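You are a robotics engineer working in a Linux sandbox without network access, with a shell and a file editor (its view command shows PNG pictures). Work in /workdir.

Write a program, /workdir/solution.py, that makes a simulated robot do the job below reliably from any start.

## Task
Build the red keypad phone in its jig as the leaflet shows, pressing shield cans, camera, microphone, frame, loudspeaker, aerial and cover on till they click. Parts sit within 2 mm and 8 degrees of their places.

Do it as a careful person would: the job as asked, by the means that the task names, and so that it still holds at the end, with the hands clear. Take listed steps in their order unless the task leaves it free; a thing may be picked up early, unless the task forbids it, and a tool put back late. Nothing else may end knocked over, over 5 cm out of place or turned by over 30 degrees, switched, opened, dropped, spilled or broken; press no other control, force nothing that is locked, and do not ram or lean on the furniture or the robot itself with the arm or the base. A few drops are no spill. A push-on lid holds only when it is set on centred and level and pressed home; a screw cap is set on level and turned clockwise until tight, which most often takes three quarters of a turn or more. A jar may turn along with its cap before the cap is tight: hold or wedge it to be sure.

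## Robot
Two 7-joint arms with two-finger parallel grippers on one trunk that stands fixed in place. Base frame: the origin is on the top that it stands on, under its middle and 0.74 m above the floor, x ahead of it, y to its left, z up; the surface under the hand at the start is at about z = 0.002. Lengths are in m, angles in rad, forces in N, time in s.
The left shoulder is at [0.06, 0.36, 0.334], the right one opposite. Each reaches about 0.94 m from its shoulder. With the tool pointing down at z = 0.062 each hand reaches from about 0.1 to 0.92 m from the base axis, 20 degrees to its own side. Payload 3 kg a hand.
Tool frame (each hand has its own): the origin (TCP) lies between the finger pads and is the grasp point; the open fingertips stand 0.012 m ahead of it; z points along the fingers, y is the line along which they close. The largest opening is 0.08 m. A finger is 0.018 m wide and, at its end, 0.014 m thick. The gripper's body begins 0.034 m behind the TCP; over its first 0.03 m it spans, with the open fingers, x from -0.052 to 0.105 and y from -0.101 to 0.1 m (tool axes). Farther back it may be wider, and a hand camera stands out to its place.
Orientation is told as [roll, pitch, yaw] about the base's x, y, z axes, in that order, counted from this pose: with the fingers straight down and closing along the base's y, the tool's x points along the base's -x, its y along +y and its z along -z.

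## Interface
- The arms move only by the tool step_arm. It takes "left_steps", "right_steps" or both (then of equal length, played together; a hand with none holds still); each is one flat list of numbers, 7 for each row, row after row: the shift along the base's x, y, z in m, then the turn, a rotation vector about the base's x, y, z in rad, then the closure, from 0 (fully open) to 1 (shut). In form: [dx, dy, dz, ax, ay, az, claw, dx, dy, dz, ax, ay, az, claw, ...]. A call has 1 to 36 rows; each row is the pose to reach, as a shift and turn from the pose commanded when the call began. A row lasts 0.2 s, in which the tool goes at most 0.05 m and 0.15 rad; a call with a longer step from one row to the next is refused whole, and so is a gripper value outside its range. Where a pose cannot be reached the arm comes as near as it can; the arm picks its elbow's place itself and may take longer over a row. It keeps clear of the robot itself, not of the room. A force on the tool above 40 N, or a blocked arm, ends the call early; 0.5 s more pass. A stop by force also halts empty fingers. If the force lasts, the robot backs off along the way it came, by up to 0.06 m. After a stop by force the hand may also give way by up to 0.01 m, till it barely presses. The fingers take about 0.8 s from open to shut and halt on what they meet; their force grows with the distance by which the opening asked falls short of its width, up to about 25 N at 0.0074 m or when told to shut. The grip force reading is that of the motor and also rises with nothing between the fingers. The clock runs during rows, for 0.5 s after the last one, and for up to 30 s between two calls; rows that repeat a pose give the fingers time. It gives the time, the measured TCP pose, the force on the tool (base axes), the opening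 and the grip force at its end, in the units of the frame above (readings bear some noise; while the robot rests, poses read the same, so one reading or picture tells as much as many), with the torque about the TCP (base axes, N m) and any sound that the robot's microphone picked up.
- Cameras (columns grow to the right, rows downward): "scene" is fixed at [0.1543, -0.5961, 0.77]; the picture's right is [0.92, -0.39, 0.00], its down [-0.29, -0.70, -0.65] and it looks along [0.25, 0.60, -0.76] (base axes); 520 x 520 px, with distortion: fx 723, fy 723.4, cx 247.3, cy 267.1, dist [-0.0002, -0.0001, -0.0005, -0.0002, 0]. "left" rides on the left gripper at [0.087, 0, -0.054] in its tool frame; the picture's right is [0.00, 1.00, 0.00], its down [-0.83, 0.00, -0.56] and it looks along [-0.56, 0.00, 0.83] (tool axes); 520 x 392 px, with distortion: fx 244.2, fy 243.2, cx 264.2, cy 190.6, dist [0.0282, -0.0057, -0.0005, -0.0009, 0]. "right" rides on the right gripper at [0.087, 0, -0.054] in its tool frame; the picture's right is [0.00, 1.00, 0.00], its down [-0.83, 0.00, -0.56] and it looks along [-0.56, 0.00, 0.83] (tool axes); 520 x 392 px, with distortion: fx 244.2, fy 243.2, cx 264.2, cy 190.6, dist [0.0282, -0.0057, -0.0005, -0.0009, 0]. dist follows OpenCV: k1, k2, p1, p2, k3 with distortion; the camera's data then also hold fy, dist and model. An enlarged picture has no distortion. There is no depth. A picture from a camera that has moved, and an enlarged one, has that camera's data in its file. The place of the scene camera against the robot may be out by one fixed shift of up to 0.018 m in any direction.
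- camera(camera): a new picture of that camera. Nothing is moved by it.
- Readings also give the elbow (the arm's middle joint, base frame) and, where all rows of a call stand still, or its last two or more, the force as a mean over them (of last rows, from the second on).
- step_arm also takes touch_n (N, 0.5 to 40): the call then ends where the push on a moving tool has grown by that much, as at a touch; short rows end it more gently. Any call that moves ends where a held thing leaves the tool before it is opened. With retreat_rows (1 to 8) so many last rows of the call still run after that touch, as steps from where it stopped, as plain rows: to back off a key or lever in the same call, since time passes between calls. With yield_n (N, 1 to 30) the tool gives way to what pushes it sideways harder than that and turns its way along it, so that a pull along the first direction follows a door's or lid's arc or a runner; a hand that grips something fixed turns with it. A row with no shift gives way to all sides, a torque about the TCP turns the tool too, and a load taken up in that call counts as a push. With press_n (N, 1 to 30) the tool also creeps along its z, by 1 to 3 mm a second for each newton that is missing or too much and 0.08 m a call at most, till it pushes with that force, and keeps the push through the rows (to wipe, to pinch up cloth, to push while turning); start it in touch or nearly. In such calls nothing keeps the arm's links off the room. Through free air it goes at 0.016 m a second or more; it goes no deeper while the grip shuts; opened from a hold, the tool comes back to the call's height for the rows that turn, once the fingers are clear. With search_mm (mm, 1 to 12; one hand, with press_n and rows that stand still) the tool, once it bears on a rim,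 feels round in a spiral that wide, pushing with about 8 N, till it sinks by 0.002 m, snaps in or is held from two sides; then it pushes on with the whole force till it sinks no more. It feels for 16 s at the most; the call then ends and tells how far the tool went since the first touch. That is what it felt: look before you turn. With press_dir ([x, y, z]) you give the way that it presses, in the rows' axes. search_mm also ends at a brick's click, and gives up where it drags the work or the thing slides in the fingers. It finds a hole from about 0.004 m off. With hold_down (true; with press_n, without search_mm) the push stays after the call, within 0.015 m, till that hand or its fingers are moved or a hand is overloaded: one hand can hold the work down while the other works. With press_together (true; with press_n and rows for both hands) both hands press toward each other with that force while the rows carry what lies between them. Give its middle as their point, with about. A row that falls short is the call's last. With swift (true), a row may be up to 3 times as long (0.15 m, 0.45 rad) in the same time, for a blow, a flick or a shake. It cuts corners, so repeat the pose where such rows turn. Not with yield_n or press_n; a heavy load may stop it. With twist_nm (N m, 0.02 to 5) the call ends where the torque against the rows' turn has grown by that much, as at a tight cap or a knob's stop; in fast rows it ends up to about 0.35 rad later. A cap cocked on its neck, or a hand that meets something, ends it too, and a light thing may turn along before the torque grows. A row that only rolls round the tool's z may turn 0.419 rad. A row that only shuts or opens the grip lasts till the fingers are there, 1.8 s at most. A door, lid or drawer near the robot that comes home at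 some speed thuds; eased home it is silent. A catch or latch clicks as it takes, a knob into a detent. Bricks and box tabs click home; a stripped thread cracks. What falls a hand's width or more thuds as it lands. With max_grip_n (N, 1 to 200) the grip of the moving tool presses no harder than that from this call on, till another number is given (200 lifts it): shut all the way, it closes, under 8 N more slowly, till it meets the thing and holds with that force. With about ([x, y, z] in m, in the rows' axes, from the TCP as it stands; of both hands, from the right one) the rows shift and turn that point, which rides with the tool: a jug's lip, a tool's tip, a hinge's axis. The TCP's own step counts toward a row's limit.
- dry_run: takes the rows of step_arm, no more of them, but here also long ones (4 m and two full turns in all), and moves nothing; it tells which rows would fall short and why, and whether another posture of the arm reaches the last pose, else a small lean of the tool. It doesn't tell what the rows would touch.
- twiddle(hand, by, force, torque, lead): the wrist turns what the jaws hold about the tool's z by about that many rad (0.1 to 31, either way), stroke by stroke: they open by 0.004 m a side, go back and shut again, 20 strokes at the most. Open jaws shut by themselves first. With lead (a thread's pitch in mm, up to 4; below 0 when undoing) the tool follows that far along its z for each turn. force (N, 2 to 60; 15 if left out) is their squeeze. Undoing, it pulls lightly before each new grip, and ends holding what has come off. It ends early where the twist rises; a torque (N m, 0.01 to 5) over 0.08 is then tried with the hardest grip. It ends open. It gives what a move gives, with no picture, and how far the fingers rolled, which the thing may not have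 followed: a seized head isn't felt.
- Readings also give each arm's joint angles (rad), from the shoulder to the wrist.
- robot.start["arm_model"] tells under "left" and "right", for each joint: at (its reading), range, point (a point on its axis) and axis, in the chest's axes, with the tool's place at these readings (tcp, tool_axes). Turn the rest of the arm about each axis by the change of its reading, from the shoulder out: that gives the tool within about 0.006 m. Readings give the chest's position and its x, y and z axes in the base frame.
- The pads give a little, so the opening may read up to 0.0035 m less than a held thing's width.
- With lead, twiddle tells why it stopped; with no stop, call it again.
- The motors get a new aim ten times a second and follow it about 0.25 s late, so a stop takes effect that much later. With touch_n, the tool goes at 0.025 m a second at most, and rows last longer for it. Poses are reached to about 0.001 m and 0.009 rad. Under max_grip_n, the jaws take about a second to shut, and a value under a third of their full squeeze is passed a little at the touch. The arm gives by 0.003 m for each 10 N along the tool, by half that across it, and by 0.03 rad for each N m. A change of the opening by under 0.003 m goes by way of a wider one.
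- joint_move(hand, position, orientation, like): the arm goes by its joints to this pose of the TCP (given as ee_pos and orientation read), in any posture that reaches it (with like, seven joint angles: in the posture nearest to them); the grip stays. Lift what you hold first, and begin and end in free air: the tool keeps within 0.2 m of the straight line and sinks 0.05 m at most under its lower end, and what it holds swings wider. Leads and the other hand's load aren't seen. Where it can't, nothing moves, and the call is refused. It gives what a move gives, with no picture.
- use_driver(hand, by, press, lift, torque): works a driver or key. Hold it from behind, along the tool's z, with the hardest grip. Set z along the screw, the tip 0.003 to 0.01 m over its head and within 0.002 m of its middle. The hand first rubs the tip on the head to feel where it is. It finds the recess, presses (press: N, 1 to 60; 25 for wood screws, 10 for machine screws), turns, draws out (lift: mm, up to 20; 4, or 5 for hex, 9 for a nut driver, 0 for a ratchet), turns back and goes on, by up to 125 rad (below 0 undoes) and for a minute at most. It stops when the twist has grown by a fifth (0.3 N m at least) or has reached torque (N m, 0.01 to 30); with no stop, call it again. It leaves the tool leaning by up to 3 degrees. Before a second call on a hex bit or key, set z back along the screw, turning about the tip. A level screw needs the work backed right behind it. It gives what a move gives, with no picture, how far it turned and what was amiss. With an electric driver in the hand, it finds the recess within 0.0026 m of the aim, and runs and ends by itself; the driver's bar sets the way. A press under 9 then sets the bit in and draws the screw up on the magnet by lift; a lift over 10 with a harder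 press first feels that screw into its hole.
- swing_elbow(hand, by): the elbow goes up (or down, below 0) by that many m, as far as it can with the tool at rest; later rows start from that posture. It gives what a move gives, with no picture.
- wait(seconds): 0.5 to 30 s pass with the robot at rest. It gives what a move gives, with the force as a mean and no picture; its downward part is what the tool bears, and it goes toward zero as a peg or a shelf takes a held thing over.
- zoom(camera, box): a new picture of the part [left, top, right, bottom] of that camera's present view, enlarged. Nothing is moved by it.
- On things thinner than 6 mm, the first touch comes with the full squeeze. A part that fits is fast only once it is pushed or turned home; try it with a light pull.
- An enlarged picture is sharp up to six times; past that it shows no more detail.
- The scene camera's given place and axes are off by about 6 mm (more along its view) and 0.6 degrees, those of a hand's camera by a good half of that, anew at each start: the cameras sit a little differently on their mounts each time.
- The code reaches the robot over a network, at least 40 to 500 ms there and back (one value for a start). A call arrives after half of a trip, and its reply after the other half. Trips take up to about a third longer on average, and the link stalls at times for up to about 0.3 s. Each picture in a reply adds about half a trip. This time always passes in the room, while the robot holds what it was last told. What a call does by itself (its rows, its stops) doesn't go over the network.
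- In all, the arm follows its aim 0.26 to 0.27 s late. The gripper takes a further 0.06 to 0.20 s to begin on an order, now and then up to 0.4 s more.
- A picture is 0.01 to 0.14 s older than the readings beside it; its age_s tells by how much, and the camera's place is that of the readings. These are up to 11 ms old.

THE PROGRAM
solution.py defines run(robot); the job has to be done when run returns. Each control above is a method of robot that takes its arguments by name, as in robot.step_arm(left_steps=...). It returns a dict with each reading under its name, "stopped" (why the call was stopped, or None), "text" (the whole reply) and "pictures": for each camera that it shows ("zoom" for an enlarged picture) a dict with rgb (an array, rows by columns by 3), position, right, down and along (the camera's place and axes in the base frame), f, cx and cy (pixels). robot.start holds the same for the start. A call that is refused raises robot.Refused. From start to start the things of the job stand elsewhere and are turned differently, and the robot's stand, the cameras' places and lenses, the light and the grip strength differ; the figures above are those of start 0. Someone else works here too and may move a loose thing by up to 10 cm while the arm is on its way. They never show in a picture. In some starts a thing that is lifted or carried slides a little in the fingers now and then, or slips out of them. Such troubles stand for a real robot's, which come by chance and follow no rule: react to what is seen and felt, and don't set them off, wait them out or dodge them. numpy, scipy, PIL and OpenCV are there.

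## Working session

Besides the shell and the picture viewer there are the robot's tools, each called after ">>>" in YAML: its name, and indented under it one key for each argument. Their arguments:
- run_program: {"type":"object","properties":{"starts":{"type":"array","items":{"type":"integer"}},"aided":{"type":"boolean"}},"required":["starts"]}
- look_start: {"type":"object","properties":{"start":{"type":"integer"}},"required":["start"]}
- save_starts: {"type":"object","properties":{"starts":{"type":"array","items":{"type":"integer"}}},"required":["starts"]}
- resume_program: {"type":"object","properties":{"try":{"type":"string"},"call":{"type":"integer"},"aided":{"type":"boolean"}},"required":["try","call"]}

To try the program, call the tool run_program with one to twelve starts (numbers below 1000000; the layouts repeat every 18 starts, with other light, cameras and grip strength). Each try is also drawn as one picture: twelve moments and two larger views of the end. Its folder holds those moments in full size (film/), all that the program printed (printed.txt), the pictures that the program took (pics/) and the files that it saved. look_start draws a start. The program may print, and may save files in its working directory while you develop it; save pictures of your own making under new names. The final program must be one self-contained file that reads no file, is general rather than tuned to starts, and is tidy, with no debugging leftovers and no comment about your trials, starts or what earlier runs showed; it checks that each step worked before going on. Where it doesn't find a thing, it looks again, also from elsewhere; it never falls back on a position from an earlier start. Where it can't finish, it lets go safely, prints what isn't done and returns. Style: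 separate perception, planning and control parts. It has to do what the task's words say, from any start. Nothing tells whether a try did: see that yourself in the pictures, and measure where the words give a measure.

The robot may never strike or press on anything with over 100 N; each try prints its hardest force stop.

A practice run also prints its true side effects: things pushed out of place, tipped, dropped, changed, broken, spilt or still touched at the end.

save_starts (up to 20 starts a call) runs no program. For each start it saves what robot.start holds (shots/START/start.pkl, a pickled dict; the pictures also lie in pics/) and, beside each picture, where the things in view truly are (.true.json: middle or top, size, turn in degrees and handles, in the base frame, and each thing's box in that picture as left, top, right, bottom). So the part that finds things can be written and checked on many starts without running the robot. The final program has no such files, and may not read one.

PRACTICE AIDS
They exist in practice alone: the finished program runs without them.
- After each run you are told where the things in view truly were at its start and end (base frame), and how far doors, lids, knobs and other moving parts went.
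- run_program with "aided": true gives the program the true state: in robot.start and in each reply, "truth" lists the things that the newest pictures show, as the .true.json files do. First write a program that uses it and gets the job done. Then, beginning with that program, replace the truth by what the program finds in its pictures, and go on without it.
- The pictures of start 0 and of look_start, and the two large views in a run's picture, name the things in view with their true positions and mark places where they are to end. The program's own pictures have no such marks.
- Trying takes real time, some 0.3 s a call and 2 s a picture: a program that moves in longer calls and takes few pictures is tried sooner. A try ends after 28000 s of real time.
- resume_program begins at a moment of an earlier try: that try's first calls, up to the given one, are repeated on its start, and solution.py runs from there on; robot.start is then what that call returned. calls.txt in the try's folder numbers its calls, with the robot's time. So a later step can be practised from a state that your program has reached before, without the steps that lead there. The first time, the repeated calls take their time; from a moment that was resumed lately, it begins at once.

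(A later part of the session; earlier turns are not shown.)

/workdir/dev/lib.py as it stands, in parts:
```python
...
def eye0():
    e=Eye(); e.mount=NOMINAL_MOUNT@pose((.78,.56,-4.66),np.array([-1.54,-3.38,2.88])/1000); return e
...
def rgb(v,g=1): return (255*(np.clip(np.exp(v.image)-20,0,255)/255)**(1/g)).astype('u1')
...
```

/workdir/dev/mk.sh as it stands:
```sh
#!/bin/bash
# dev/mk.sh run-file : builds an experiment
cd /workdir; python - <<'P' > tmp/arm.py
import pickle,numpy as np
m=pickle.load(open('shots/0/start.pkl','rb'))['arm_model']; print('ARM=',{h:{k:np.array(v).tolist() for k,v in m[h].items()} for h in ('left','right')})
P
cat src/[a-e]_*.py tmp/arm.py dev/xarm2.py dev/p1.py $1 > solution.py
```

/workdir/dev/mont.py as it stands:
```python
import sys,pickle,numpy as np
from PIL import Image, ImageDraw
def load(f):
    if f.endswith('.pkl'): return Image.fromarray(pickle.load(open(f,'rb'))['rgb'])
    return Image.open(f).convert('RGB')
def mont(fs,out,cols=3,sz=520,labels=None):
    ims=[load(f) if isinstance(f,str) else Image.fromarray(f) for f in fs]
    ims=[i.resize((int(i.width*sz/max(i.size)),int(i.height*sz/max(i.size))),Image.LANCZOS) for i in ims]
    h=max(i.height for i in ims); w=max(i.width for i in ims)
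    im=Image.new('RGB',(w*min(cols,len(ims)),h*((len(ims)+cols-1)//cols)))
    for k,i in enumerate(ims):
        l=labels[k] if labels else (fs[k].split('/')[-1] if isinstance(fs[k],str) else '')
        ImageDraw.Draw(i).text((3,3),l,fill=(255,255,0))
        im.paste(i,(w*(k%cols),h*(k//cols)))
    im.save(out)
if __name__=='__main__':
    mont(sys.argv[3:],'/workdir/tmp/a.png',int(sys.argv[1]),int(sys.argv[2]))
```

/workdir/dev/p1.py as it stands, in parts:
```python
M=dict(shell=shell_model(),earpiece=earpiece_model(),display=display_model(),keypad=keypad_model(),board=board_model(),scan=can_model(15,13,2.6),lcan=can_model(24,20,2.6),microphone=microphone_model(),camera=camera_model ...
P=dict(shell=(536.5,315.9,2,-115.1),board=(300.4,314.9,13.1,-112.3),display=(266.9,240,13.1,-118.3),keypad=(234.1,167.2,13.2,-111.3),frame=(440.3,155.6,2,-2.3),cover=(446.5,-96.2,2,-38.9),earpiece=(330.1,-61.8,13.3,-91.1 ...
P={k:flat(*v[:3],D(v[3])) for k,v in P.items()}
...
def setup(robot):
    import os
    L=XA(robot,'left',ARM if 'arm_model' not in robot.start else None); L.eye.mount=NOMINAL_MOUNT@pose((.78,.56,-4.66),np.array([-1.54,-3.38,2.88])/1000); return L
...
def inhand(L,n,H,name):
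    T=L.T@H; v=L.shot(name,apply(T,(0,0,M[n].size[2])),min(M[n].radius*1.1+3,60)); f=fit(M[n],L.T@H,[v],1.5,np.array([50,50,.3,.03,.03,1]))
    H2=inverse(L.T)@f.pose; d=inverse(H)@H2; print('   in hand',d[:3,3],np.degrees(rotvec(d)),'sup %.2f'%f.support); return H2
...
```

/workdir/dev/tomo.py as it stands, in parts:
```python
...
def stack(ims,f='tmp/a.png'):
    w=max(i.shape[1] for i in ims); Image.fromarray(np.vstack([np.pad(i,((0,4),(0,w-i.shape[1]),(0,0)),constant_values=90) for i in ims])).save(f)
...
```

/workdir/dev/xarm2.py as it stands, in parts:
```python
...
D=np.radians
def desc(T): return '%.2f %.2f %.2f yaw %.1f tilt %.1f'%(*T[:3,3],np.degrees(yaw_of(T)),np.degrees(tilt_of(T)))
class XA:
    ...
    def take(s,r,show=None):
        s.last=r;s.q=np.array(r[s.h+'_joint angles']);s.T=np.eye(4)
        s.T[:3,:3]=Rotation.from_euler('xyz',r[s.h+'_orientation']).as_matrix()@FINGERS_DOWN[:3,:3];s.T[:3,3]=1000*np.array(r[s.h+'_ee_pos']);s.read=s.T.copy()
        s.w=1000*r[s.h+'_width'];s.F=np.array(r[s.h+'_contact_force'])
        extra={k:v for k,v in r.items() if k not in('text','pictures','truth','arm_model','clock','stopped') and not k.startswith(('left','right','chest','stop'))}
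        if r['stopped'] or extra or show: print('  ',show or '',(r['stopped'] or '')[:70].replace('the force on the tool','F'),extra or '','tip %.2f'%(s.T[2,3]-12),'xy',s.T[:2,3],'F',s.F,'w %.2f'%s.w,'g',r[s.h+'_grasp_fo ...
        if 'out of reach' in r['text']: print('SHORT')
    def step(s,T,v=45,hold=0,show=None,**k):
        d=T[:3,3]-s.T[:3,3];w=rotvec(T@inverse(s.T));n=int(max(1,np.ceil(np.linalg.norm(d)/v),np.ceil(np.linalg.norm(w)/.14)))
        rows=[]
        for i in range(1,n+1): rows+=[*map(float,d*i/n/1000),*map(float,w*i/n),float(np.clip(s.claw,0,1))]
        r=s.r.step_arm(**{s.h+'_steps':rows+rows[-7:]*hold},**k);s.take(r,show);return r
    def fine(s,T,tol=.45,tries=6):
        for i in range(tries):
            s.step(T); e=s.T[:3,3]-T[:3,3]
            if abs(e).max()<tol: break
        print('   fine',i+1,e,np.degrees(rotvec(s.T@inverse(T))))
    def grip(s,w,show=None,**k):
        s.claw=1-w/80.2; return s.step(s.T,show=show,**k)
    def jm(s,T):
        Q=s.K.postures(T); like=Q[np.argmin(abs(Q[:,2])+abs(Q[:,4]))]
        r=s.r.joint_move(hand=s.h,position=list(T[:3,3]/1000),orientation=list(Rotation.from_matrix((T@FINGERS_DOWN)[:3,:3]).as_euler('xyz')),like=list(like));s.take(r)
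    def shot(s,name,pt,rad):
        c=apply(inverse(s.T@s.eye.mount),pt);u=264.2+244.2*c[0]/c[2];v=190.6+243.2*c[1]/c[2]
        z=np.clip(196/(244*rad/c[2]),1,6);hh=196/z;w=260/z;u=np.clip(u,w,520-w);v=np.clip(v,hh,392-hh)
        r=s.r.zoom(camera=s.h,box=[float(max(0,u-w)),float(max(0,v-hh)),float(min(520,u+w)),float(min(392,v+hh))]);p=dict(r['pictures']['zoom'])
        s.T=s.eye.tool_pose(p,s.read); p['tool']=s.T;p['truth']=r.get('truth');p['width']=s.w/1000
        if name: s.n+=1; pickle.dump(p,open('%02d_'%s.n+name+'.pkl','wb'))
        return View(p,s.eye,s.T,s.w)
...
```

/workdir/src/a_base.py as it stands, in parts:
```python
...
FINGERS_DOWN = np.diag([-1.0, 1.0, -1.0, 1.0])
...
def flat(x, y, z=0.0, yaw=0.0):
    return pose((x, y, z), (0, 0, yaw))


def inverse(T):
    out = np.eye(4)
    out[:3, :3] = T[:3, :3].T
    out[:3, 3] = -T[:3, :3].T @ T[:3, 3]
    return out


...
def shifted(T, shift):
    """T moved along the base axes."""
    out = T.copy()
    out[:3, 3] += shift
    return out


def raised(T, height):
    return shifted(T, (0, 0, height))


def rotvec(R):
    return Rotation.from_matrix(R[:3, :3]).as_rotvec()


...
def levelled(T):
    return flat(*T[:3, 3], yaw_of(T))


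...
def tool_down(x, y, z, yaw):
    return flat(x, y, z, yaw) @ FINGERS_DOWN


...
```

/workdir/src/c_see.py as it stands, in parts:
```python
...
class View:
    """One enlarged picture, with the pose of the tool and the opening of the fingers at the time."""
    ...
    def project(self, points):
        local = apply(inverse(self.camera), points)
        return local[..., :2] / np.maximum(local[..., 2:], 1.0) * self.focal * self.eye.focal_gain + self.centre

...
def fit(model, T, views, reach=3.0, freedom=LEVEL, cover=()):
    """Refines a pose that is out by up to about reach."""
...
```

>>> run_program:
  starts: [0]
  aided: true

```text
start 0: the program ran to its end; ended at 19 s after 23 calls; force stops 0; side effects: none; picture: runs/012_start0/film.png
truly, at the start (base frame, m): front shell middle [0.536, 0.316, 0.006], turned -115.0 degrees; keypad middle [0.234, 0.167, 0.015], turned -111.0 degrees; display middle [0.267, 0.24, 0.015], turned -118.0 degrees; earpiece middle [0.33, -0.062, 0.015], turned -91.0 degrees; circuit board middle [0.3, 0.315, 0.015], turned -112.0 degrees; vibration motor middle [0.282, -0.153, 0.015], turned -91.0 degrees; earphone jack middle [0.281, -0.197, 0.016], turned -91.0 degrees; torch module middle [0.236, -0.058, 0.016], turned -91.0 degrees; sim card middle [0.233, -0.184, 0.013], turned -91.0 degrees; phone battery middle [0.421, -0.309, 0.006], turned 176.0 degrees; large shield can middle [0.353, -0.278, 0.003], turned -134.0 degrees; small shield can middle [0.328, -0.156, 0.012], turned -91.0 degrees; phone camera middle [0.327, -0.198, 0.016], turned -91.0 degrees; microphone middle [0.284, -0.057, 0.014], turned -91.0 degrees; inner frame middle [0.44, 0.156, 0.005], turned -2.0 degrees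; round loudspeaker middle [0.283, -0.103, 0.016], turned -91.0 degrees
truly, at the end (base frame, m): front shell middle [0.536, 0.316, 0.006], turned -115.0 degrees; keypad middle [0.234, 0.167, 0.015], turned -111.0 degrees; display middle [0.267, 0.24, 0.015], turned -118.0 degrees; earpiece middle [0.33, -0.062, 0.015], turned -91.0 degrees; circuit board middle [0.3, 0.315, 0.015], turned -112.0 degrees; vibration motor middle [0.282, -0.153, 0.015], turned -91.0 degrees; earphone jack middle [0.281, -0.197, 0.016], turned -91.0 degrees; torch module middle [0.236, -0.058, 0.016], turned -91.0 degrees; sim card middle [0.233, -0.184, 0.013], turned -91.0 degrees; phone battery middle [0.421, -0.309, 0.006], turned 176.0 degrees; large shield can middle [0.353, -0.278, 0.003], turned -134.0 degrees; small shield can middle [0.328, -0.156, 0.012], turned -91.0 degrees; phone camera middle [0.327, -0.198, 0.016], turned -91.0 degrees; microphone middle [0.284, -0.057, 0.014], turned -91.0 degrees; inner frame middle [0.44, 0.156, 0.005], turned -2.0 degrees; round loudspeaker middle [0.283, -0.103, 0.016], turned -91.0 degrees
```

```bash
cd /workdir && python dev/mont.py 4 480 runs/012_start0/[0-9]*.pkl; python -c "
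from PIL import Image; import numpy as np
a=np.array(Image.open('tmp/a.png')).astype(float); a=255*(a/255)**.6; Image.fromarray(a.astype('u1')).save('tmp/a.png')"
```

```text
(no output)
```

View /workdir/tmp/a.png

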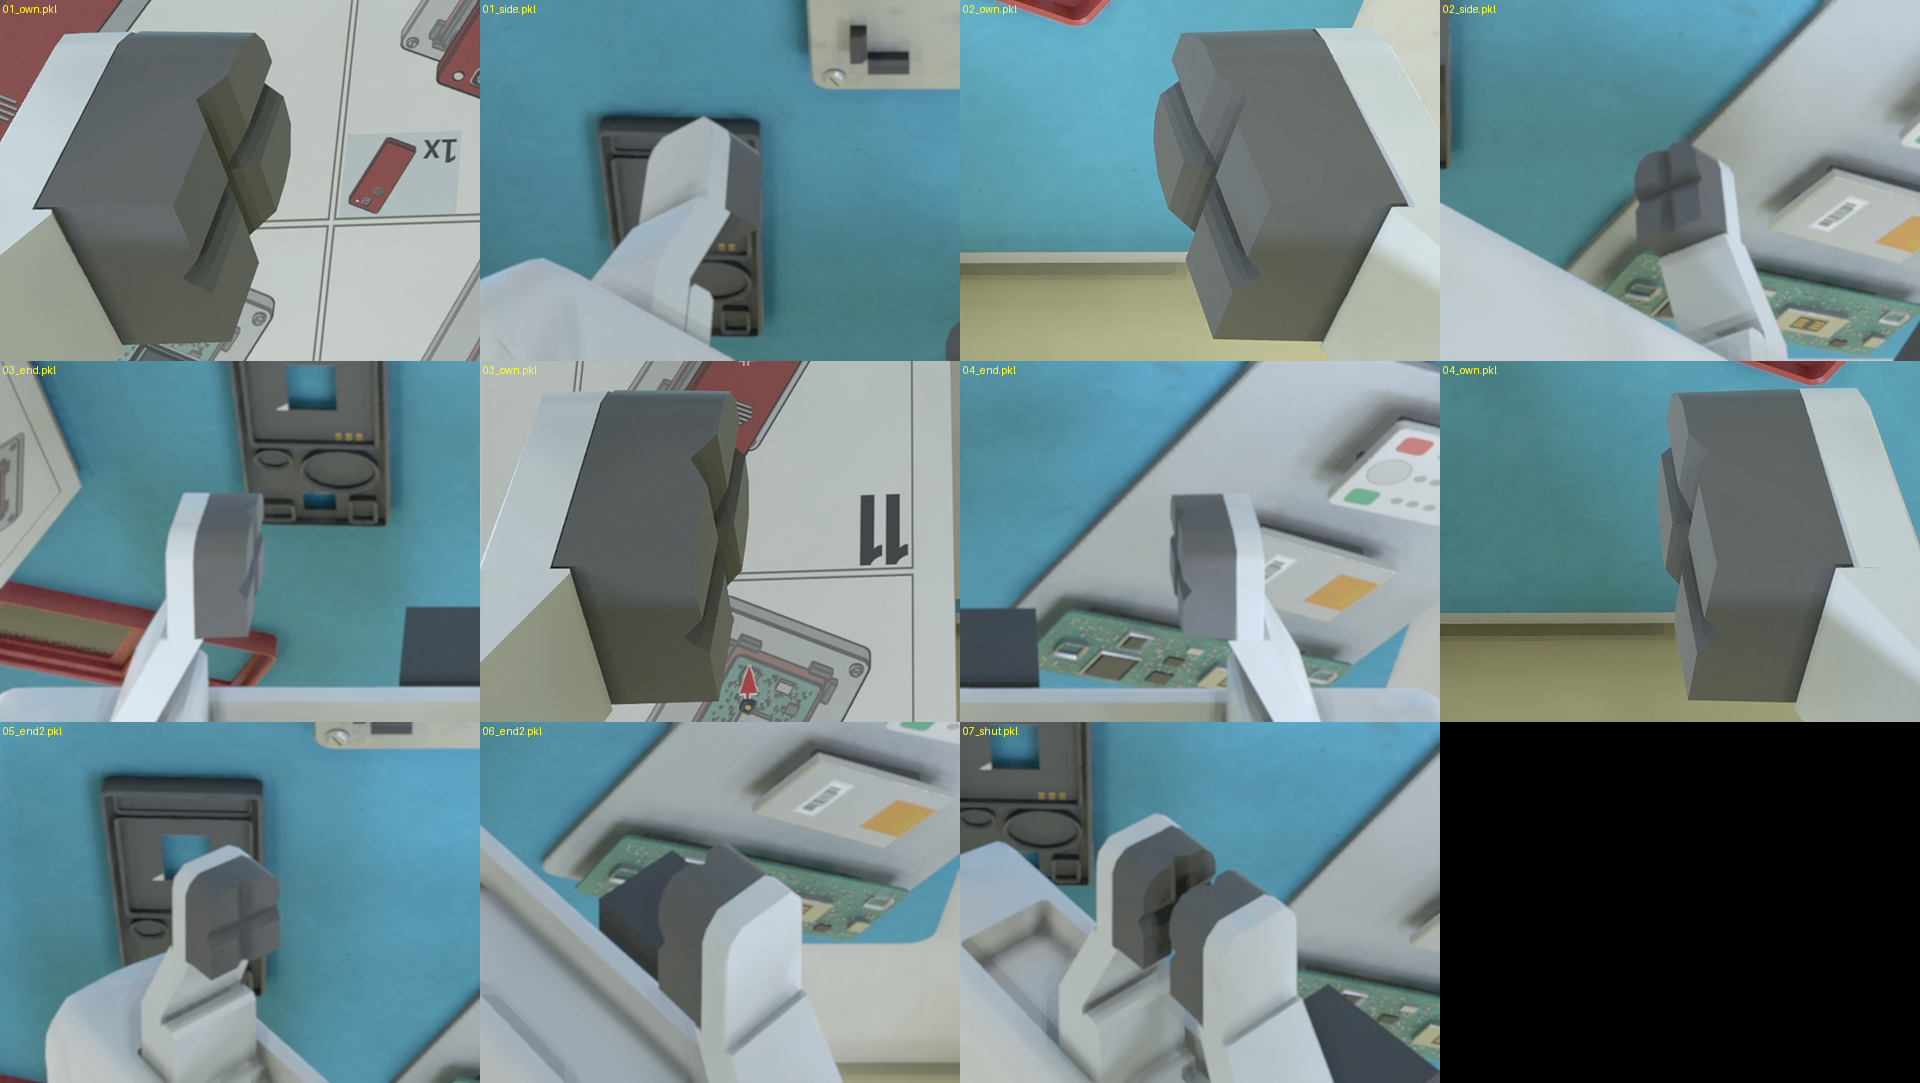

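```bash
cd /workdir && cat > tmp/t.py <<'E'
import sys; sys.path.insert(0,'dev')
from lib import *
e=eye0(); ims=[]
for f,sg in (('01_own',-1),('02_own',1)):
    p=pickle.load(open(f'runs/012_start0/{f}.pkl','rb')); v=View(p,e,np.eye(4),p['width']*1000); print(v.opening)
    for dy in (0,):
        s=24; X,Z=np.meshgrid(np.arange(-14*s,14*s)/s,np.arange(-16*s,16*s)/s); P=np.stack([X,0*X+sg*(v.opening/2+dy),Z],-1)
        im=cv2.remap(rgb(v,1.8),v.project(P).astype('f4'),None,cv2.INTER_CUBIC)
        for x in range(-14,14):
            for z in range(-16,16): cv2.circle(im,((x+14)*s,(z+16)*s),1 if x%3 or z%3 else 2,(255,0,255),-1)
            if x%3==0: cv2.putText(im,str(x),((x+14)*s-5,12),0,.4,(255,255,0))
        for z in range(-15,16,3): cv2.putText(im,str(z),(0,(z+16)*s+4),0,.4,(255,255,0))
        ims.append(im)
Image.fromarray(np.hstack(ims)).save('tmp/a.png')
E
python tmp/t.py
```

```text
80.19999999999999
80.19999999999999
```

View /workdir/tmp/a.png

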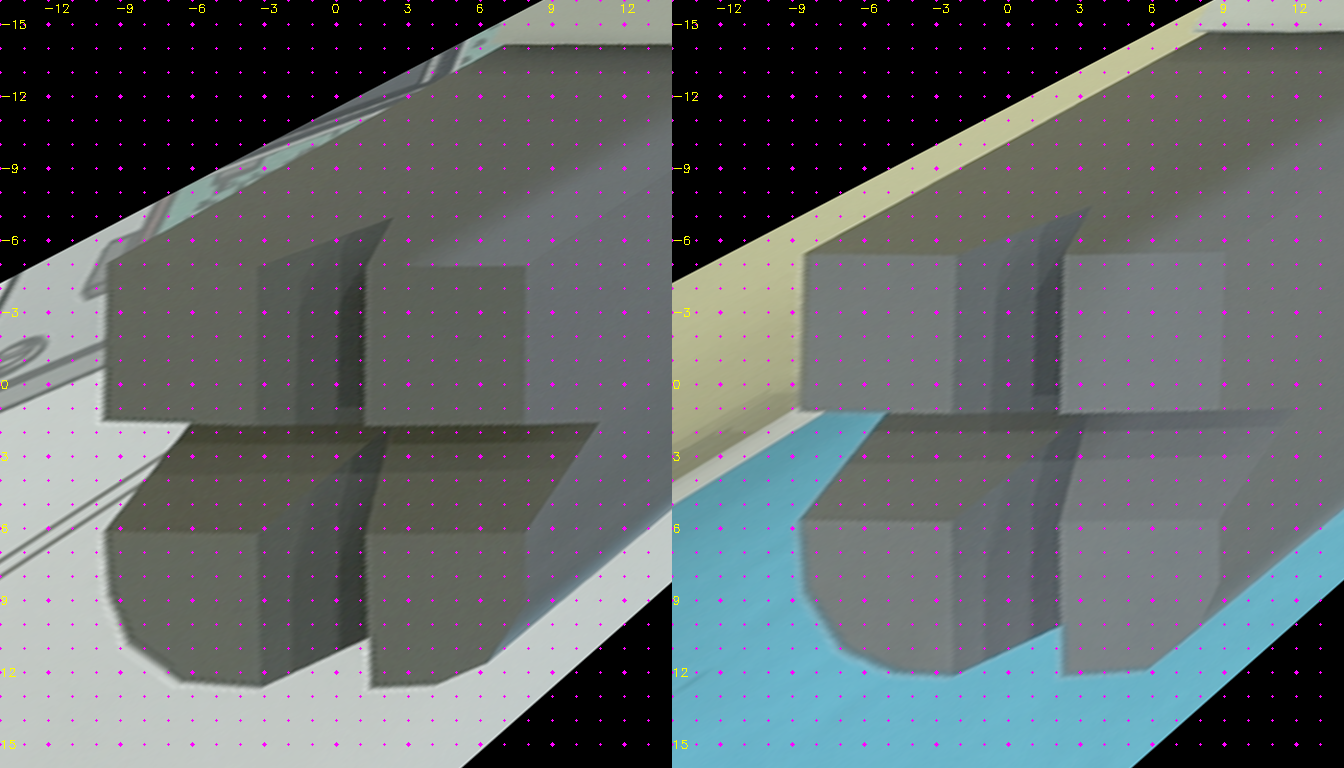

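```bash
cd /workdir
cat > tmp/r.py <<'E'
def run(robot):
    R=XA(robot,'right');L=setup(robot); rng=np.random.default_rng(0)
    R.jm(tool_down(380,-560,330,0)); L.jm(tool_down(400,200,200,0)); L.jm(tool_down(315,20,70,0))
    for i in range(6): L.shot(None,(315,20,12),20)
    T0=tool_down(315,20,30,0); L.step(T0)
    for i in range(10):
        T=shifted(T0,rng.normal(0,.5,3)); t0=L.last['clock']
        try:
            r=robot.joint_move(hand='left',position=list(T[:3,3]/1000),orientation=[0,0,0],like=list(L.q)); L.take(r); L.shot(None,(315,20,12),20); print('jm',L.T[:3,3]-T[:3,3],np.degrees(rotvec(L.T@inverse(T))),r['clock']-t0)
        except robot.Refused as e: print(e)
    for n,ax,off,force in [('microphone','x',0,12),('microphone','x',4.8,12),('microphone','x',4.8,5),('microphone','x',0,5),('camera','x',0,12),('torch','x',0,12),('jack','x',0,12),('motor','x',0,12),('motor','x',0,5),('earpiece','x',4.8,12),('earpiece','y',0,12)]:
        m=M[n]; tip=min(m.patches[0].z-1.2,2); G=tool_down(0,0,tip+12,D(90 if ax=='x' else 0))@flat(-off,0); w=m.size[0 if ax=='x' else 1]
        T=P[n]@G; L.claw=1-(w+8)/80.2; L.step(raised(L.T,max(0,50-L.T[2,3]))); L.step(raised(T,20)); L.step(raised(T,8))
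        f=fit(m,P[n],[L.shot(None,P[n][:3,3],10)],2); print('==',n,ax,off,force,'lies',desc(f.pose),'%.2f'%f.support); P[n]=f.pose; T=P[n]@G
        L.fine(T); L.shot(None,P[n][:3,3],10); H=inverse(L.T)@P[n]; print('   part in tool',H[:3,3])
        L.grip(0,'closed',max_grip_n=force); inhand(L,n,H,None); L.step(raised(L.T,6),v=10); inhand(L,n,H,n)
        L.step(shifted(L.T,(0,-90,30))); L.step(shifted(L.T,(0,90,-30))); H=inhand(L,n,H,None)
        T2=P[n]@inverse(H); T2=levelled(T2@FINGERS_DOWN)@FINGERS_DOWN; T2[:3,3]+=P[n][:3,3]-(T2@H)[:3,3]; L.fine(raised(T2,.7)); L.grip(w+6); L.step(raised(L.T,15))
E
dev/mk.sh tmp/r.py
```

```text
(no output)
```

>>> run_program:
  starts: [0]
  aided: true

```text
start 0: the program ran to its end; ended at 219 s after 295 calls; force stops 0; side effects: none; picture: runs/013_start0/film.png
truly, at the start (base frame, m): front shell middle [0.536, 0.316, 0.006], turned -115.0 degrees; keypad middle [0.234, 0.167, 0.015], turned -111.0 degrees; display middle [0.267, 0.24, 0.015], turned -118.0 degrees; earpiece middle [0.33, -0.062, 0.015], turned -91.0 degrees; circuit board middle [0.3, 0.315, 0.015], turned -112.0 degrees; vibration motor middle [0.282, -0.153, 0.015], turned -91.0 degrees; earphone jack middle [0.281, -0.197, 0.016], turned -91.0 degrees; torch module middle [0.236, -0.058, 0.016], turned -91.0 degrees; sim card middle [0.233, -0.184, 0.013], turned -91.0 degrees; phone battery middle [0.421, -0.309, 0.006], turned 176.0 degrees; large shield can middle [0.353, -0.278, 0.003], turned -134.0 degrees; small shield can middle [0.328, -0.156, 0.012], turned -91.0 degrees; phone camera middle [0.327, -0.198, 0.016], turned -91.0 degrees; microphone middle [0.284, -0.057, 0.014], turned -91.0 degrees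; inner frame middle [0.44, 0.156, 0.005], turned -2.0 degrees; round loudspeaker middle [0.283, -0.103, 0.016], turned -91.0 degrees
truly, at the end (base frame, m): front shell middle [0.536, 0.316, 0.006], turned -115.0 degrees; keypad middle [0.234, 0.167, 0.015], turned -111.0 degrees; earpiece middle [0.329, -0.062, 0.015], turned -90.0 degrees; vibration motor middle [0.281, -0.153, 0.015], turned -90.0 degrees; earphone jack middle [0.281, -0.199, 0.016], turned -91.0 degrees; torch module middle [0.236, -0.06, 0.016], turned -89.0 degrees; sim card middle [0.234, -0.185, 0.013], turned -91.0 degrees; phone battery middle [0.421, -0.309, 0.006], turned 176.0 degrees; large shield can middle [0.353, -0.278, 0.003], turned -134.0 degrees; small shield can middle [0.329, -0.157, 0.012], turned -91.0 degrees; phone camera middle [0.327, -0.199, 0.016], turned -87.0 degrees; microphone middle [0.275, -0.058, 0.007], turned -99.0 degrees; inner frame middle [0.44, 0.156, 0.005], turned -2.0 degrees; round loudspeaker middle [0.283, -0.105, 0.016], turned -91.0 degrees; aerial middle [0.235, -0.122, 0.015], turned -91.0 degrees; back cover middle [0.447, -0.096, 0.008], turned -39.0 degrees
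] w 8.90 g 14.1
   in hand [-0.42  0.39 -0.04] [0.07 0.14 1.07] sup 0.74
   in hand [-0.42  0.39 -0.05] [0.06 0.16 1.47] sup 0.75
   in hand [-0.36  0.48 -0.07] [-0.42  0.24 -1.97] sup 0.72
   fine 6 [0.07 0.53 0.84] [ 0.   -0.11  0.13]
== jack x 0 12 lies 281.61 -198.13 13.10 yaw -91.8 tilt 0.0 0.81
   fine 6 [ 0.59  0.13 -0.4 ] [ 0.11 -0.23 -0.19]
   part in tool [ 0.77 -0.35 13.6 ]
   closed   tip 14.70 xy [ 282.2 -198.1] F [ 0.3 -0.3  0.6] w 6.50 g 16.9
   in hand [-0.59  1.11 -0.09] [-0.99  0.13 -0.6 ] sup 0.71
   in hand [-0.6   1.11 -0.09] [-0.95  0.16 -0.81] sup 0.71
   in hand [-0.59  1.1  -0.09] [-1.02  0.07 -0.64] sup 0.72
   fine 3 [ 0.12 -0.03  0.2 ] [-0.   -0.17  0.11]
== motor x 0 12 lies 283.01 -154.62 13.10 yaw -91.0 tilt 0.0 0.92
   fine 6 [-0.61 -0.18  0.  ] [ 0.    0.11 -0.09]
   part in tool [-0.57  0.3  13.51]
   closed   tip 14.50 xy [ 282.8 -155. ] F [-0.5 -0.3 -1. ] w 9.10 g 11.3
   in hand [ 1.28  0.9  -0.  ] [-0.29  0.26 -0.  ] sup 0.62
   in hand [ 1.29  0.88 -0.  ] [-0.31  0.3  -0.  ] sup 0.62
   in hand [ 1.3   0.85 -0.  ] [-0.28  0.31 -0.  ] sup 0.62
   fine 6 [-0.31  0.59 -0.71] [-0.4   0.01 -0.21]
== motor x 0 5 lies 281.95 -152.44 13.10 yaw -91.0 tilt 0.0 0.92
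   fine 5 [ 0.15 -0.16 -0.2 ] [ 0.29 -0.01 -0.03]
   part in tool [ 0.34  0.   13.31]
   closed   tip 15.00 xy [ 281.9 -152.2] F [-0.1 -0.2  0.2] w 8.70 g 13.5
   in hand [-0.34  1.1  -0.01] [-0.13 -1.73  0.01] sup 0.80
   in hand [-0.36  1.1  -0.01] [-0.13 -1.61  0.01] sup 0.78
   in hand [-0.34  1.06 -0.  ] [-0.14 -1.63  0.01] sup 0.78
   fine 2 [ 0.27  0.07 -0.22] [0.12 0.28 0.01]
== earpiece x 4.8 12 lies 330.23 -63.40 13.30 yaw -90.5 tilt 0.0 0.96
   fine 2 [-0.33  0.14 -0.3 ] [-0.17  0.12 -0.19]
   part in tool [ 4.66 -0.14 12.79]
   closed   tip 14.40 xy [334.8 -63.5] F [0.7 0.1 0.4] w 14.20 g 11.5
   in hand [-0.37 -0.19 -0.05] [-0.29 -0.01 -0.52] sup 0.88
   in hand [-0.37 -0.19 -0.05] [-0.29 -0.06 -0.63] sup 0.88
   in hand [-0.37 -0.19 -0.06] [-0.34 -0.03 -0.59] sup 0.87
   fine 2 [-0.08 -0.27  0.35] [-0.23 -0.29 -0.04]
== earpiece y 0 12 lies 330.04 -64.01 13.30 yaw -90.2 tilt 0.0 0.96
   fine 6 [ 0.16  0.61 -0.6 ] [-0.12 -0.11  0.06]
   part in tool [-0.81 -0.31 12.93]
   closed   tip 14.20 xy [329.8 -63.3] F [-0.5  0.1  0.7] w 6.30 g 13.4
   in hand [0.99 0.57 0.  ] [-0.57 -0.77 -0.6 ] sup 0.89
   in hand [0.99 0.57 0.01] [-0.54 -0.78 -0.56] sup 0.89
   in hand [0.96 0.57 0.01] [-0.43 -0.68 -0.56] sup 0.87
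   fine 6 [ 0.13 -0.06 -1.12] [0.11 0.12 0.02]
```

```bash
cd /workdir && head -62 runs/013_start0/printed.txt;  python dev/mont.py 6 320 runs/013_start0/[0-9]*.pkl
```

```text
jm [-0.48 -0.1   0.3 ] [ 0.09  0.02 -0.03] 0.7999999999999998
jm [-0.44  0.09  0.42] [ 0.08  0.02 -0.02] 0.9000000000000004
jm [ 0.36  0.11 -0.16] [ 0.06  0.02 -0.01] 0.8000000000000007
jm [ 0.29 -0.06  0.26] [ 0.03 -0.02 -0.02] 0.8999999999999986
jm [-0.19  0.35 -0.04] [ 0.06  0.   -0.01] 0.9000000000000004
jm [-0.   -0.   -0.45] [ 0.06  0.02 -0.02] 0.9000000000000004
jm [-0.26  0.05  0.37] [ 0.02  0.01 -0.01] 0.9000000000000004
jm [0.07 0.64 0.01] [ 0.03  0.02 -0.  ] 0.7999999999999989
jm [0.22 0.25 0.57] [ 0.03  0.01 -0.01] 0.9000000000000004
jm [-0.06  0.01  0.1 ] [ 0.03  0.   -0.01] 0.8000000000000007
== microphone x 0 12 lies 284.23 -56.77 13.30 yaw -91.2 tilt 0.0 0.91
   fine 6 [ 0.07 -0.93  0.2 ] [ 0.   -0.    0.07]
   part in tool [ 0.31  0.72 12.99]
   closed   tip 14.10 xy [284.  -57.5] F [-0.1  0.5  0. ] w 6.20 g 13.1
   in hand [0.12 1.11 0.01] [ 0.36 -0.04 -0.46] sup 0.49
   in hand [-0.37  1.73 -0.01] [-0.04 -0.   14.37] sup 0.47
   in hand [-0.35  1.71 -0.  ] [-0.   -0.03 14.18] sup 0.47
   fine 6 [-0.4  -0.46 -1.2 ] [ 0.22  0.36 -0.27]
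== microphone x 4.8 12 lies 282.13 -57.80 13.30 yaw -87.7 tilt 0.0 0.30
   fine 6 [-0.62 -0.2  -1.4 ] [-0.01  0.23 -0.  ]
   part in tool [ 4.3   0.18 11.59]
   closed   tip 12.80 xy [286.7 -59. ] F [-1.5  0.8  1.2] w 4.60 g 13.1
   in hand [ 0.39 -0.87 -0.01] [-0.09  0.   -1.25] sup 0.34
    stopped in row 1 (left hand): the held thing left the tool; the comman  tip 17.80 xy [287.4 -57.4] F [-0.4  0.2  0.1] w 0.00 g 19.6
   in hand [-1.03  0.66 -0.  ] [  0.04   0.01 -20.54] sup 0.38
   in hand [-1.9  -0.59  0.  ] [0.14 0.   0.65] sup 0.42
   fine 6 [-0.57 -0.17  0.51] [0.06 0.   0.08]
== microphone x 4.8 5 lies 282.00 -58.48 13.30 yaw -89.5 tilt 0.0 0.42
   fine 6 [ 0.   -0.36  0.2 ] [ 0.   -0.   -0.05]
   part in tool [ 5.06  0.03 13.14]
   closed   tip 14.30 xy [286.7 -58.8] F [-1.   0.2 -0.9] w 0.00 g 20.0
   in hand [-0.04  0.14 -0.  ] [-0.02  0.    5.24] sup 0.17
   in hand [ 4.21  3.94 -0.  ] [-0.   -0.   14.89] sup 0.27
   in hand [ 1.46  0.17 -0.  ] [ 0.04  0.   -0.49] sup 0.28
   fine 6 [ 0.54 -0.34  0.46] [0.   0.   0.01]
== microphone x 0 5 lies 281.51 -58.47 13.30 yaw -90.1 tilt 0.0 0.41
   fine 4 [ 0.29 -0.13  0.4 ] [0.29 0.34 0.01]
   part in tool [ 0.41 -0.32 13.22]
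   closed   tip 14.40 xy [281.9 -58.4] F [-0.9 -0.1 -0.1] w 0.00 g 0.1
   in hand [ 2.06 -1.19 -0.  ] [ -0.02   0.   -24.73] sup 0.41
   in hand [ 2.95 -0.87 -0.  ] [ -0.01   0.01 -13.6 ] sup 0.48
   in hand [ 2.13 -0.96 -0.01] [ -0.07   0.   -26.36] sup 0.49
   fine 6 [ 0.34 -1.14 -0.42] [ 0.41 -0.18  0.01]
== camera x 0 12 lies 328.07 -198.93 13.10 yaw -90.0 tilt 0.0 0.75
   fine 3 [ 0.23 -0.17  0.  ] [ 0.29 -0.4   0.22]
   part in tool [-0.02  0.28 13.96]
   closed   tip 15.00 xy [ 327.9 -199.3] F [-0.4 -0.2  0.8] w 7.50 g 11.7
   in hand [-0.1   0.74 -0.02] [-0.08  0.43 -1.63] sup 0.75
   in hand [-0.07  1.48 -0.05] [ 0.58  0.62 -1.73] sup 0.71
   in hand [-0.08  1.45 -0.05] [ 0.55  0.57 -1.8 ] sup 0.72
   fine 6 [0.29 0.14 0.48] [-0.29  0.05 -0.08]
== torch x 0 12 lies 236.21 -59.93 13.10 yaw -91.4 tilt 0.0 0.77
   fine 6 [ 0.29 -0.17  0.6 ] [-0.23 -0.22  0.19]
   part in tool [ 0.1   0.04 14.59]
   closed   tip 15.60 xy [236.4 -60.1] F [-0.3  0.3 -0.1] w 8.90 g 14.1
   in hand [-0.42  0.39 -0.04] [0.07 0.14 1.07] sup 0.74
   in hand [-0.42  0.39 -0.05] [0.06 0.16 1.47] sup 0.75
   in hand [-0.36  0.48 -0.07] [-0.42  0.24 -1.97] sup 0.72
   fine 6 [0.07 0.53 0.84] [ 0.   -0.11  0.13]
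== jack x 0 12 lies 281.61 -198.13 13.10 yaw -91.8 tilt 0.0 0.81
   fine 6 [ 0.59  0.13 -0.4 ] [ 0.11 -0.23 -0.19]
   part in tool [ 0.77 -0.35 13.6 ]
```

View /workdir/tmp/a.png

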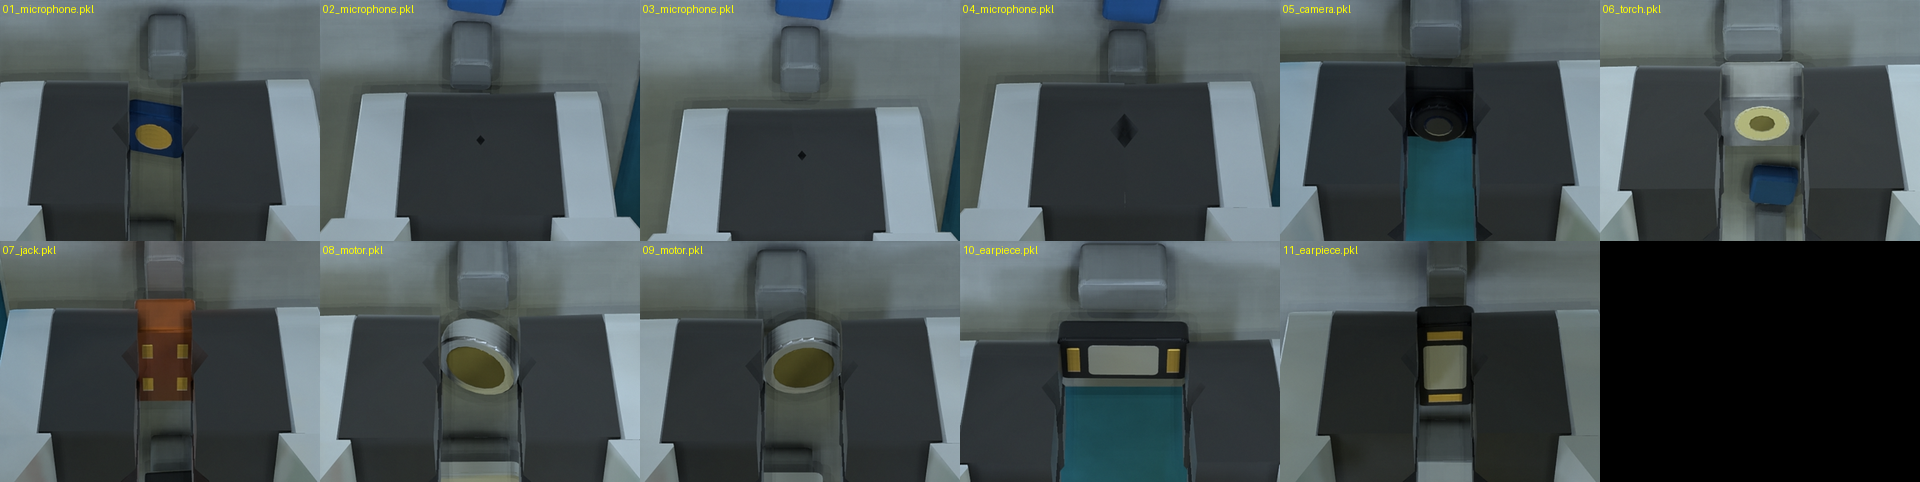

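```bash
cd /workdir && tail -22 runs/009_start0/solution.py; head -150 runs/009_start0/printed.txt | cut -c1-120
```

```text
    x.go('right',[0.4,-0.5,0.3])
    x.go(h,[.42,.2,.27]); x.go(h,[.4,.15,.1])
    def tcp():
        p=x.snap(h,'tmp',z=6); T=np.eye(4); T[:3,:3]=Rotation.from_matrix(np.array([p['right'],p['down'],p['along']]).T).as_matrix(); T[:3,3]=p['position']*1000
        return T@inverse(MOUNT)
    c=np.zeros(6)
    def do(tag,d,n=1,**k):
        nonlocal c
        d=np.r_[d,np.zeros(6-len(d))]; c=c+d
        r=robot.step_arm(left_steps=[*map(float,d/1000),0]*n,**k); T=tcp()
        log.append((tag,c.copy(),T[:3,3],rotvec(T@FINGERS_DOWN)*1000,np.array(r[h+'_ee_pos'])*1000,r['clock'],r['stopped']))
    for i in range(4): do('zero',(0,0,0))
    for i in range(20): do('x+',(.2,0,0))
    for i in range(10): do('x-',(-.2,0,0))
    for i in range(10): do('y+long',(0,.2,0),n=6)
    for i in range(8): do('z',(0,0,-3))
    for i in range(6): do('ztouch',(0,0,-3),touch_n=5)
    for i in range(8): do('xtouch',(.25,0,0),touch_n=5)
    for i in range(8): do('xyield',(.25,0,0),yield_n=20,n=2)
    for i in range(8): do('yaw',(0,0,0,0,0,3))
    for i in range(4): do('big',(20*(-1)**i,0,0))
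    pickle.dump(log,open('log.pkl','wb'))
```

```bash
cd /workdir && cat > tmp/r.py <<'E'
def run(robot):
    R=XA(robot,'right');L=setup(robot); rng=np.random.default_rng(0)
    R.jm(tool_down(380,-560,330,0)); L.jm(tool_down(400,200,200,0)); L.jm(tool_down(315,20,70,0))
    for i in range(8): L.step(raised(L.T,-2)); L.shot(None,(315,20,12),20)
    T0=tool_down(315,20,50,0); L.jm(T0)
    def show(tag):
        L.shot(None,(315,20,12),20); print(tag,L.T[:3,3]-T0[:3,3],np.degrees(rotvec(L.T@inverse(T0))))
    def rows(ds,**k): L.take(robot.step_arm(left_steps=[float(x) for d in ds for x in (*np.array(d)/1000,0,0,0,0)],**k))
    def jm(d,like=None):
        L.take(robot.joint_move(hand='left',position=list((T0[:3,3]+d)/1000),orientation=[0,0,0],like=list(L.q if like is None else like)))
    show('start')
    for i in range(6): rows([(0,0,5)]); show('up'); rows([(0,0,-5)]); show('dn')
    for i in range(6): rows([(0,0,3),(0,0,0)]); show('outback')
    for i in range(4): rows([(0,0,5)]); jm(np.zeros(3)); show('jm from above')
    for i in range(3): jm(np.zeros(3)); show('jm again')
    for i in range(14): jm(np.array([.15*i,0,0])); show('jm x %.2f'%(.15*i))
    for i in range(10): jm(np.array([0,0,-.15*i])); show('jm z %.2f'%(-.15*i))
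    for i in range(5): jm(np.zeros(3),L.q+[0,0,.02,0,-.02,0,0]); show('jm like'); 
    jm(np.zeros(3))
    for i in range(8): rows([(0,0,-1)]); show('z-1')
    jm(np.zeros(3)); rows([(0,0,-k) for k in range(1,9)]); show('8 rows')
    jm(np.zeros(3)); rows([(0,0,-k) for k in range(1,9)]); show('8 rows')
    jm(np.zeros(3)); rows([(0,0,-8)]); show('1 row')
    jm(np.zeros(3)); rows([(0,0,0)]*2,press_n=1); show('press')
    jm(np.zeros(3)); rows([(0,0,0)]*2,press_n=1); show('press')
E
dev/mk.sh tmp/r.py
```

```text
(no output)
```

>>> run_program:
  starts: [0]
  aided: true

```text
start 0: the program ran to its end; ended at 84 s after 165 calls; force stops 0; side effects: none; picture: runs/014_start0/film.png
truly, at the start (base frame, m): front shell middle [0.536, 0.316, 0.006], turned -115.0 degrees; keypad middle [0.234, 0.167, 0.015], turned -111.0 degrees; display middle [0.267, 0.24, 0.015], turned -118.0 degrees; earpiece middle [0.33, -0.062, 0.015], turned -91.0 degrees; circuit board middle [0.3, 0.315, 0.015], turned -112.0 degrees; vibration motor middle [0.282, -0.153, 0.015], turned -91.0 degrees; earphone jack middle [0.281, -0.197, 0.016], turned -91.0 degrees; torch module middle [0.236, -0.058, 0.016], turned -91.0 degrees; sim card middle [0.233, -0.184, 0.013], turned -91.0 degrees; phone battery middle [0.421, -0.309, 0.006], turned 176.0 degrees; large shield can middle [0.353, -0.278, 0.003], turned -134.0 degrees; small shield can middle [0.328, -0.156, 0.012], turned -91.0 degrees; phone camera middle [0.327, -0.198, 0.016], turned -91.0 degrees; microphone middle [0.284, -0.057, 0.014], turned -91.0 degrees; inner frame middle [0.44, 0.156, 0.005], turned -2.0 degrees; round loudspeaker middle [0.283, -0.103, 0.016], turned -91.0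 degrees
truly, at the end (base frame, m): front shell middle [0.536, 0.316, 0.006], turned -115.0 degrees; keypad middle [0.234, 0.167, 0.015], turned -111.0 degrees; earpiece middle [0.33, -0.062, 0.015], turned -91.0 degrees; vibration motor middle [0.282, -0.153, 0.015], turned -91.0 degrees; earphone jack middle [0.281, -0.197, 0.016], turned -91.0 degrees; torch module middle [0.236, -0.058, 0.016], turned -91.0 degrees; sim card middle [0.233, -0.184, 0.013], turned -91.0 degrees; phone battery middle [0.421, -0.309, 0.006], turned 176.0 degrees; large shield can middle [0.353, -0.278, 0.003], turned -134.0 degrees; small shield can middle [0.328, -0.156, 0.012], turned -91.0 degrees; phone camera middle [0.327, -0.198, 0.016], turned -91.0 degrees; microphone middle [0.284, -0.057, 0.014], turned -91.0 degrees; inner frame middle [0.44, 0.156, 0.005], turned -2.0 degrees; round loudspeaker middle [0.283, -0.103, 0.016], turned -91.0 degrees; aerial middle [0.235, -0.12, 0.015], turned -91.0 degrees; back cover middle [0.447, -0.096, 0.008], turned -39.0 degrees

outback [-0.55  0.39  1.22] [ 0.    0.01 -0.01]
outback [-0.05  0.66  0.73] [-0.01  0.01 -0.01]
outback [-0.16  0.66  1.14] [-0.    0.01 -0.01]
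jm from above [ 0.05  0.27 -0.35] [ 0.  0. -0.]
jm from above [-0.03  0.07  0.37] [-0.02 -0.01  0.01]
jm from above [ 0.16  0.18 -0.14] [ 0. -0. -0.]
jm from above [-0.04 -0.25 -0.14] [-0.   -0.01 -0.02]
jm again [-0.14 -0.13 -0.05] [-0.   -0.01 -0.01]
jm again [-0.14 -0.11 -0.06] [ 0.   -0.01 -0.  ]
jm again [-0.14 -0.11 -0.07] [ 0.   -0.01 -0.  ]
jm x 0.00 [-0.15 -0.11 -0.08] [ 0.   -0.01 -0.  ]
jm x 0.15 [-0.15 -0.1  -0.09] [ 0.   -0.01 -0.  ]
jm x 0.30 [-0.15 -0.1  -0.1 ] [ 0.   -0.01 -0.  ]
jm x 0.45 [-0.15 -0.1  -0.11] [ 0.   -0.01 -0.  ]
jm x 0.60 [-0.15 -0.09 -0.12] [ 0.   -0.01 -0.  ]
jm x 0.75 [ 1.14 -0.35 -0.22] [ 0.01 -0.    0.02]
jm x 0.90 [ 0.95 -0.37 -0.32] [ 0.01 -0.01  0.01]
jm x 1.05 [ 1.05 -0.37 -0.32] [ 0.01 -0.01  0.01]
jm x 1.20 [ 1.05 -0.36 -0.32] [ 0.01 -0.01  0.01]
jm x 1.35 [ 1.05 -0.36 -0.33] [ 0.01 -0.01  0.01]
jm x 1.50 [ 1.04 -0.36 -0.33] [ 0.01 -0.01  0.01]
jm x 1.65 [ 1.04 -0.36 -0.33] [ 0.01 -0.01  0.01]
jm x 1.80 [ 2.24 -0.05 -0.34] [0.   0.   0.01]
jm x 1.95 [ 2.24 -0.06 -0.33] [ 0. -0. -0.]
jm z -0.00 [ 0.04  0.02 -0.33] [-0.01 -0.   -0.01]
jm z -0.15 [ 0.22  0.06 -0.25] [-0.01  0.01  0.02]
jm z -0.30 [ 0.21  0.05 -0.26] [-0.    0.01  0.01]
jm z -0.45 [ 0.21  0.05 -0.26] [-0.01  0.01  0.01]
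jm z -0.60 [ 0.2   0.05 -0.26] [-0.01  0.01  0.01]
jm z -0.75 [ 0.2   0.05 -0.26] [-0.    0.01  0.01]
jm z -0.90 [ 0.19  0.05 -0.27] [-0.    0.01  0.01]
jm z -1.05 [ 0.1  -0.09 -1.36] [-0.    0.   -0.01]
jm z -1.20 [ 0.1   0.03 -1.36] [ 0.  0. -0.]
jm z -1.35 [ 0.11  0.03 -1.36] [ 0.    0.   -0.01]
jm like [0.3  0.05 0.05] [0.   0.   0.01]
jm like [ 0.31 -0.07  0.06] [-0.01 -0.01  0.  ]
jm like [ 0.3  -0.06  0.06] [-0.   -0.01  0.  ]
jm like [ 0.29 -0.07  0.05] [-0.01 -0.01  0.  ]
jm like [ 0.28 -0.07  0.05] [-0.01 -0.01  0.  ]
z-1 [ 0.08  0.04 -0.95] [-0.   -0.01  0.  ]
z-1 [ 0.18  0.04 -2.06] [-0.  0.  0.]
z-1 [ 1.2  -0.26 -3.24] [ 0.01 -0.02  0.  ]
z-1 [ 0.97 -0.37 -4.18] [ 0.01  0.01 -0.01]
z-1 [ 0.08 -0.18 -5.37] [ 0.02  0.01 -0.02]
z-1 [ 0.08 -0.17 -6.26] [ 0.01  0.   -0.01]
z-1 [ 0.06 -0.06 -7.38] [0.   0.02 0.  ]
z-1 [ 0.08 -0.07 -8.25] [ 0.01 -0.01 -0.  ]
8 rows [-0.22  0.13 -7.96] [ 0.02 -0.   -0.01]
8 rows [ 0.07 -1.27 -8.47] [ 0.04  0.01 -0.02]
1 row [ 0.08 -0.2  -7.56] [ 0.01  0.   -0.03]
press [ 0.17 -0.17 -0.47] [-0.01  0.01  0.01]
press [ 0.16 -0.17 -0.48] [-0.01  0.01  0.01]
```

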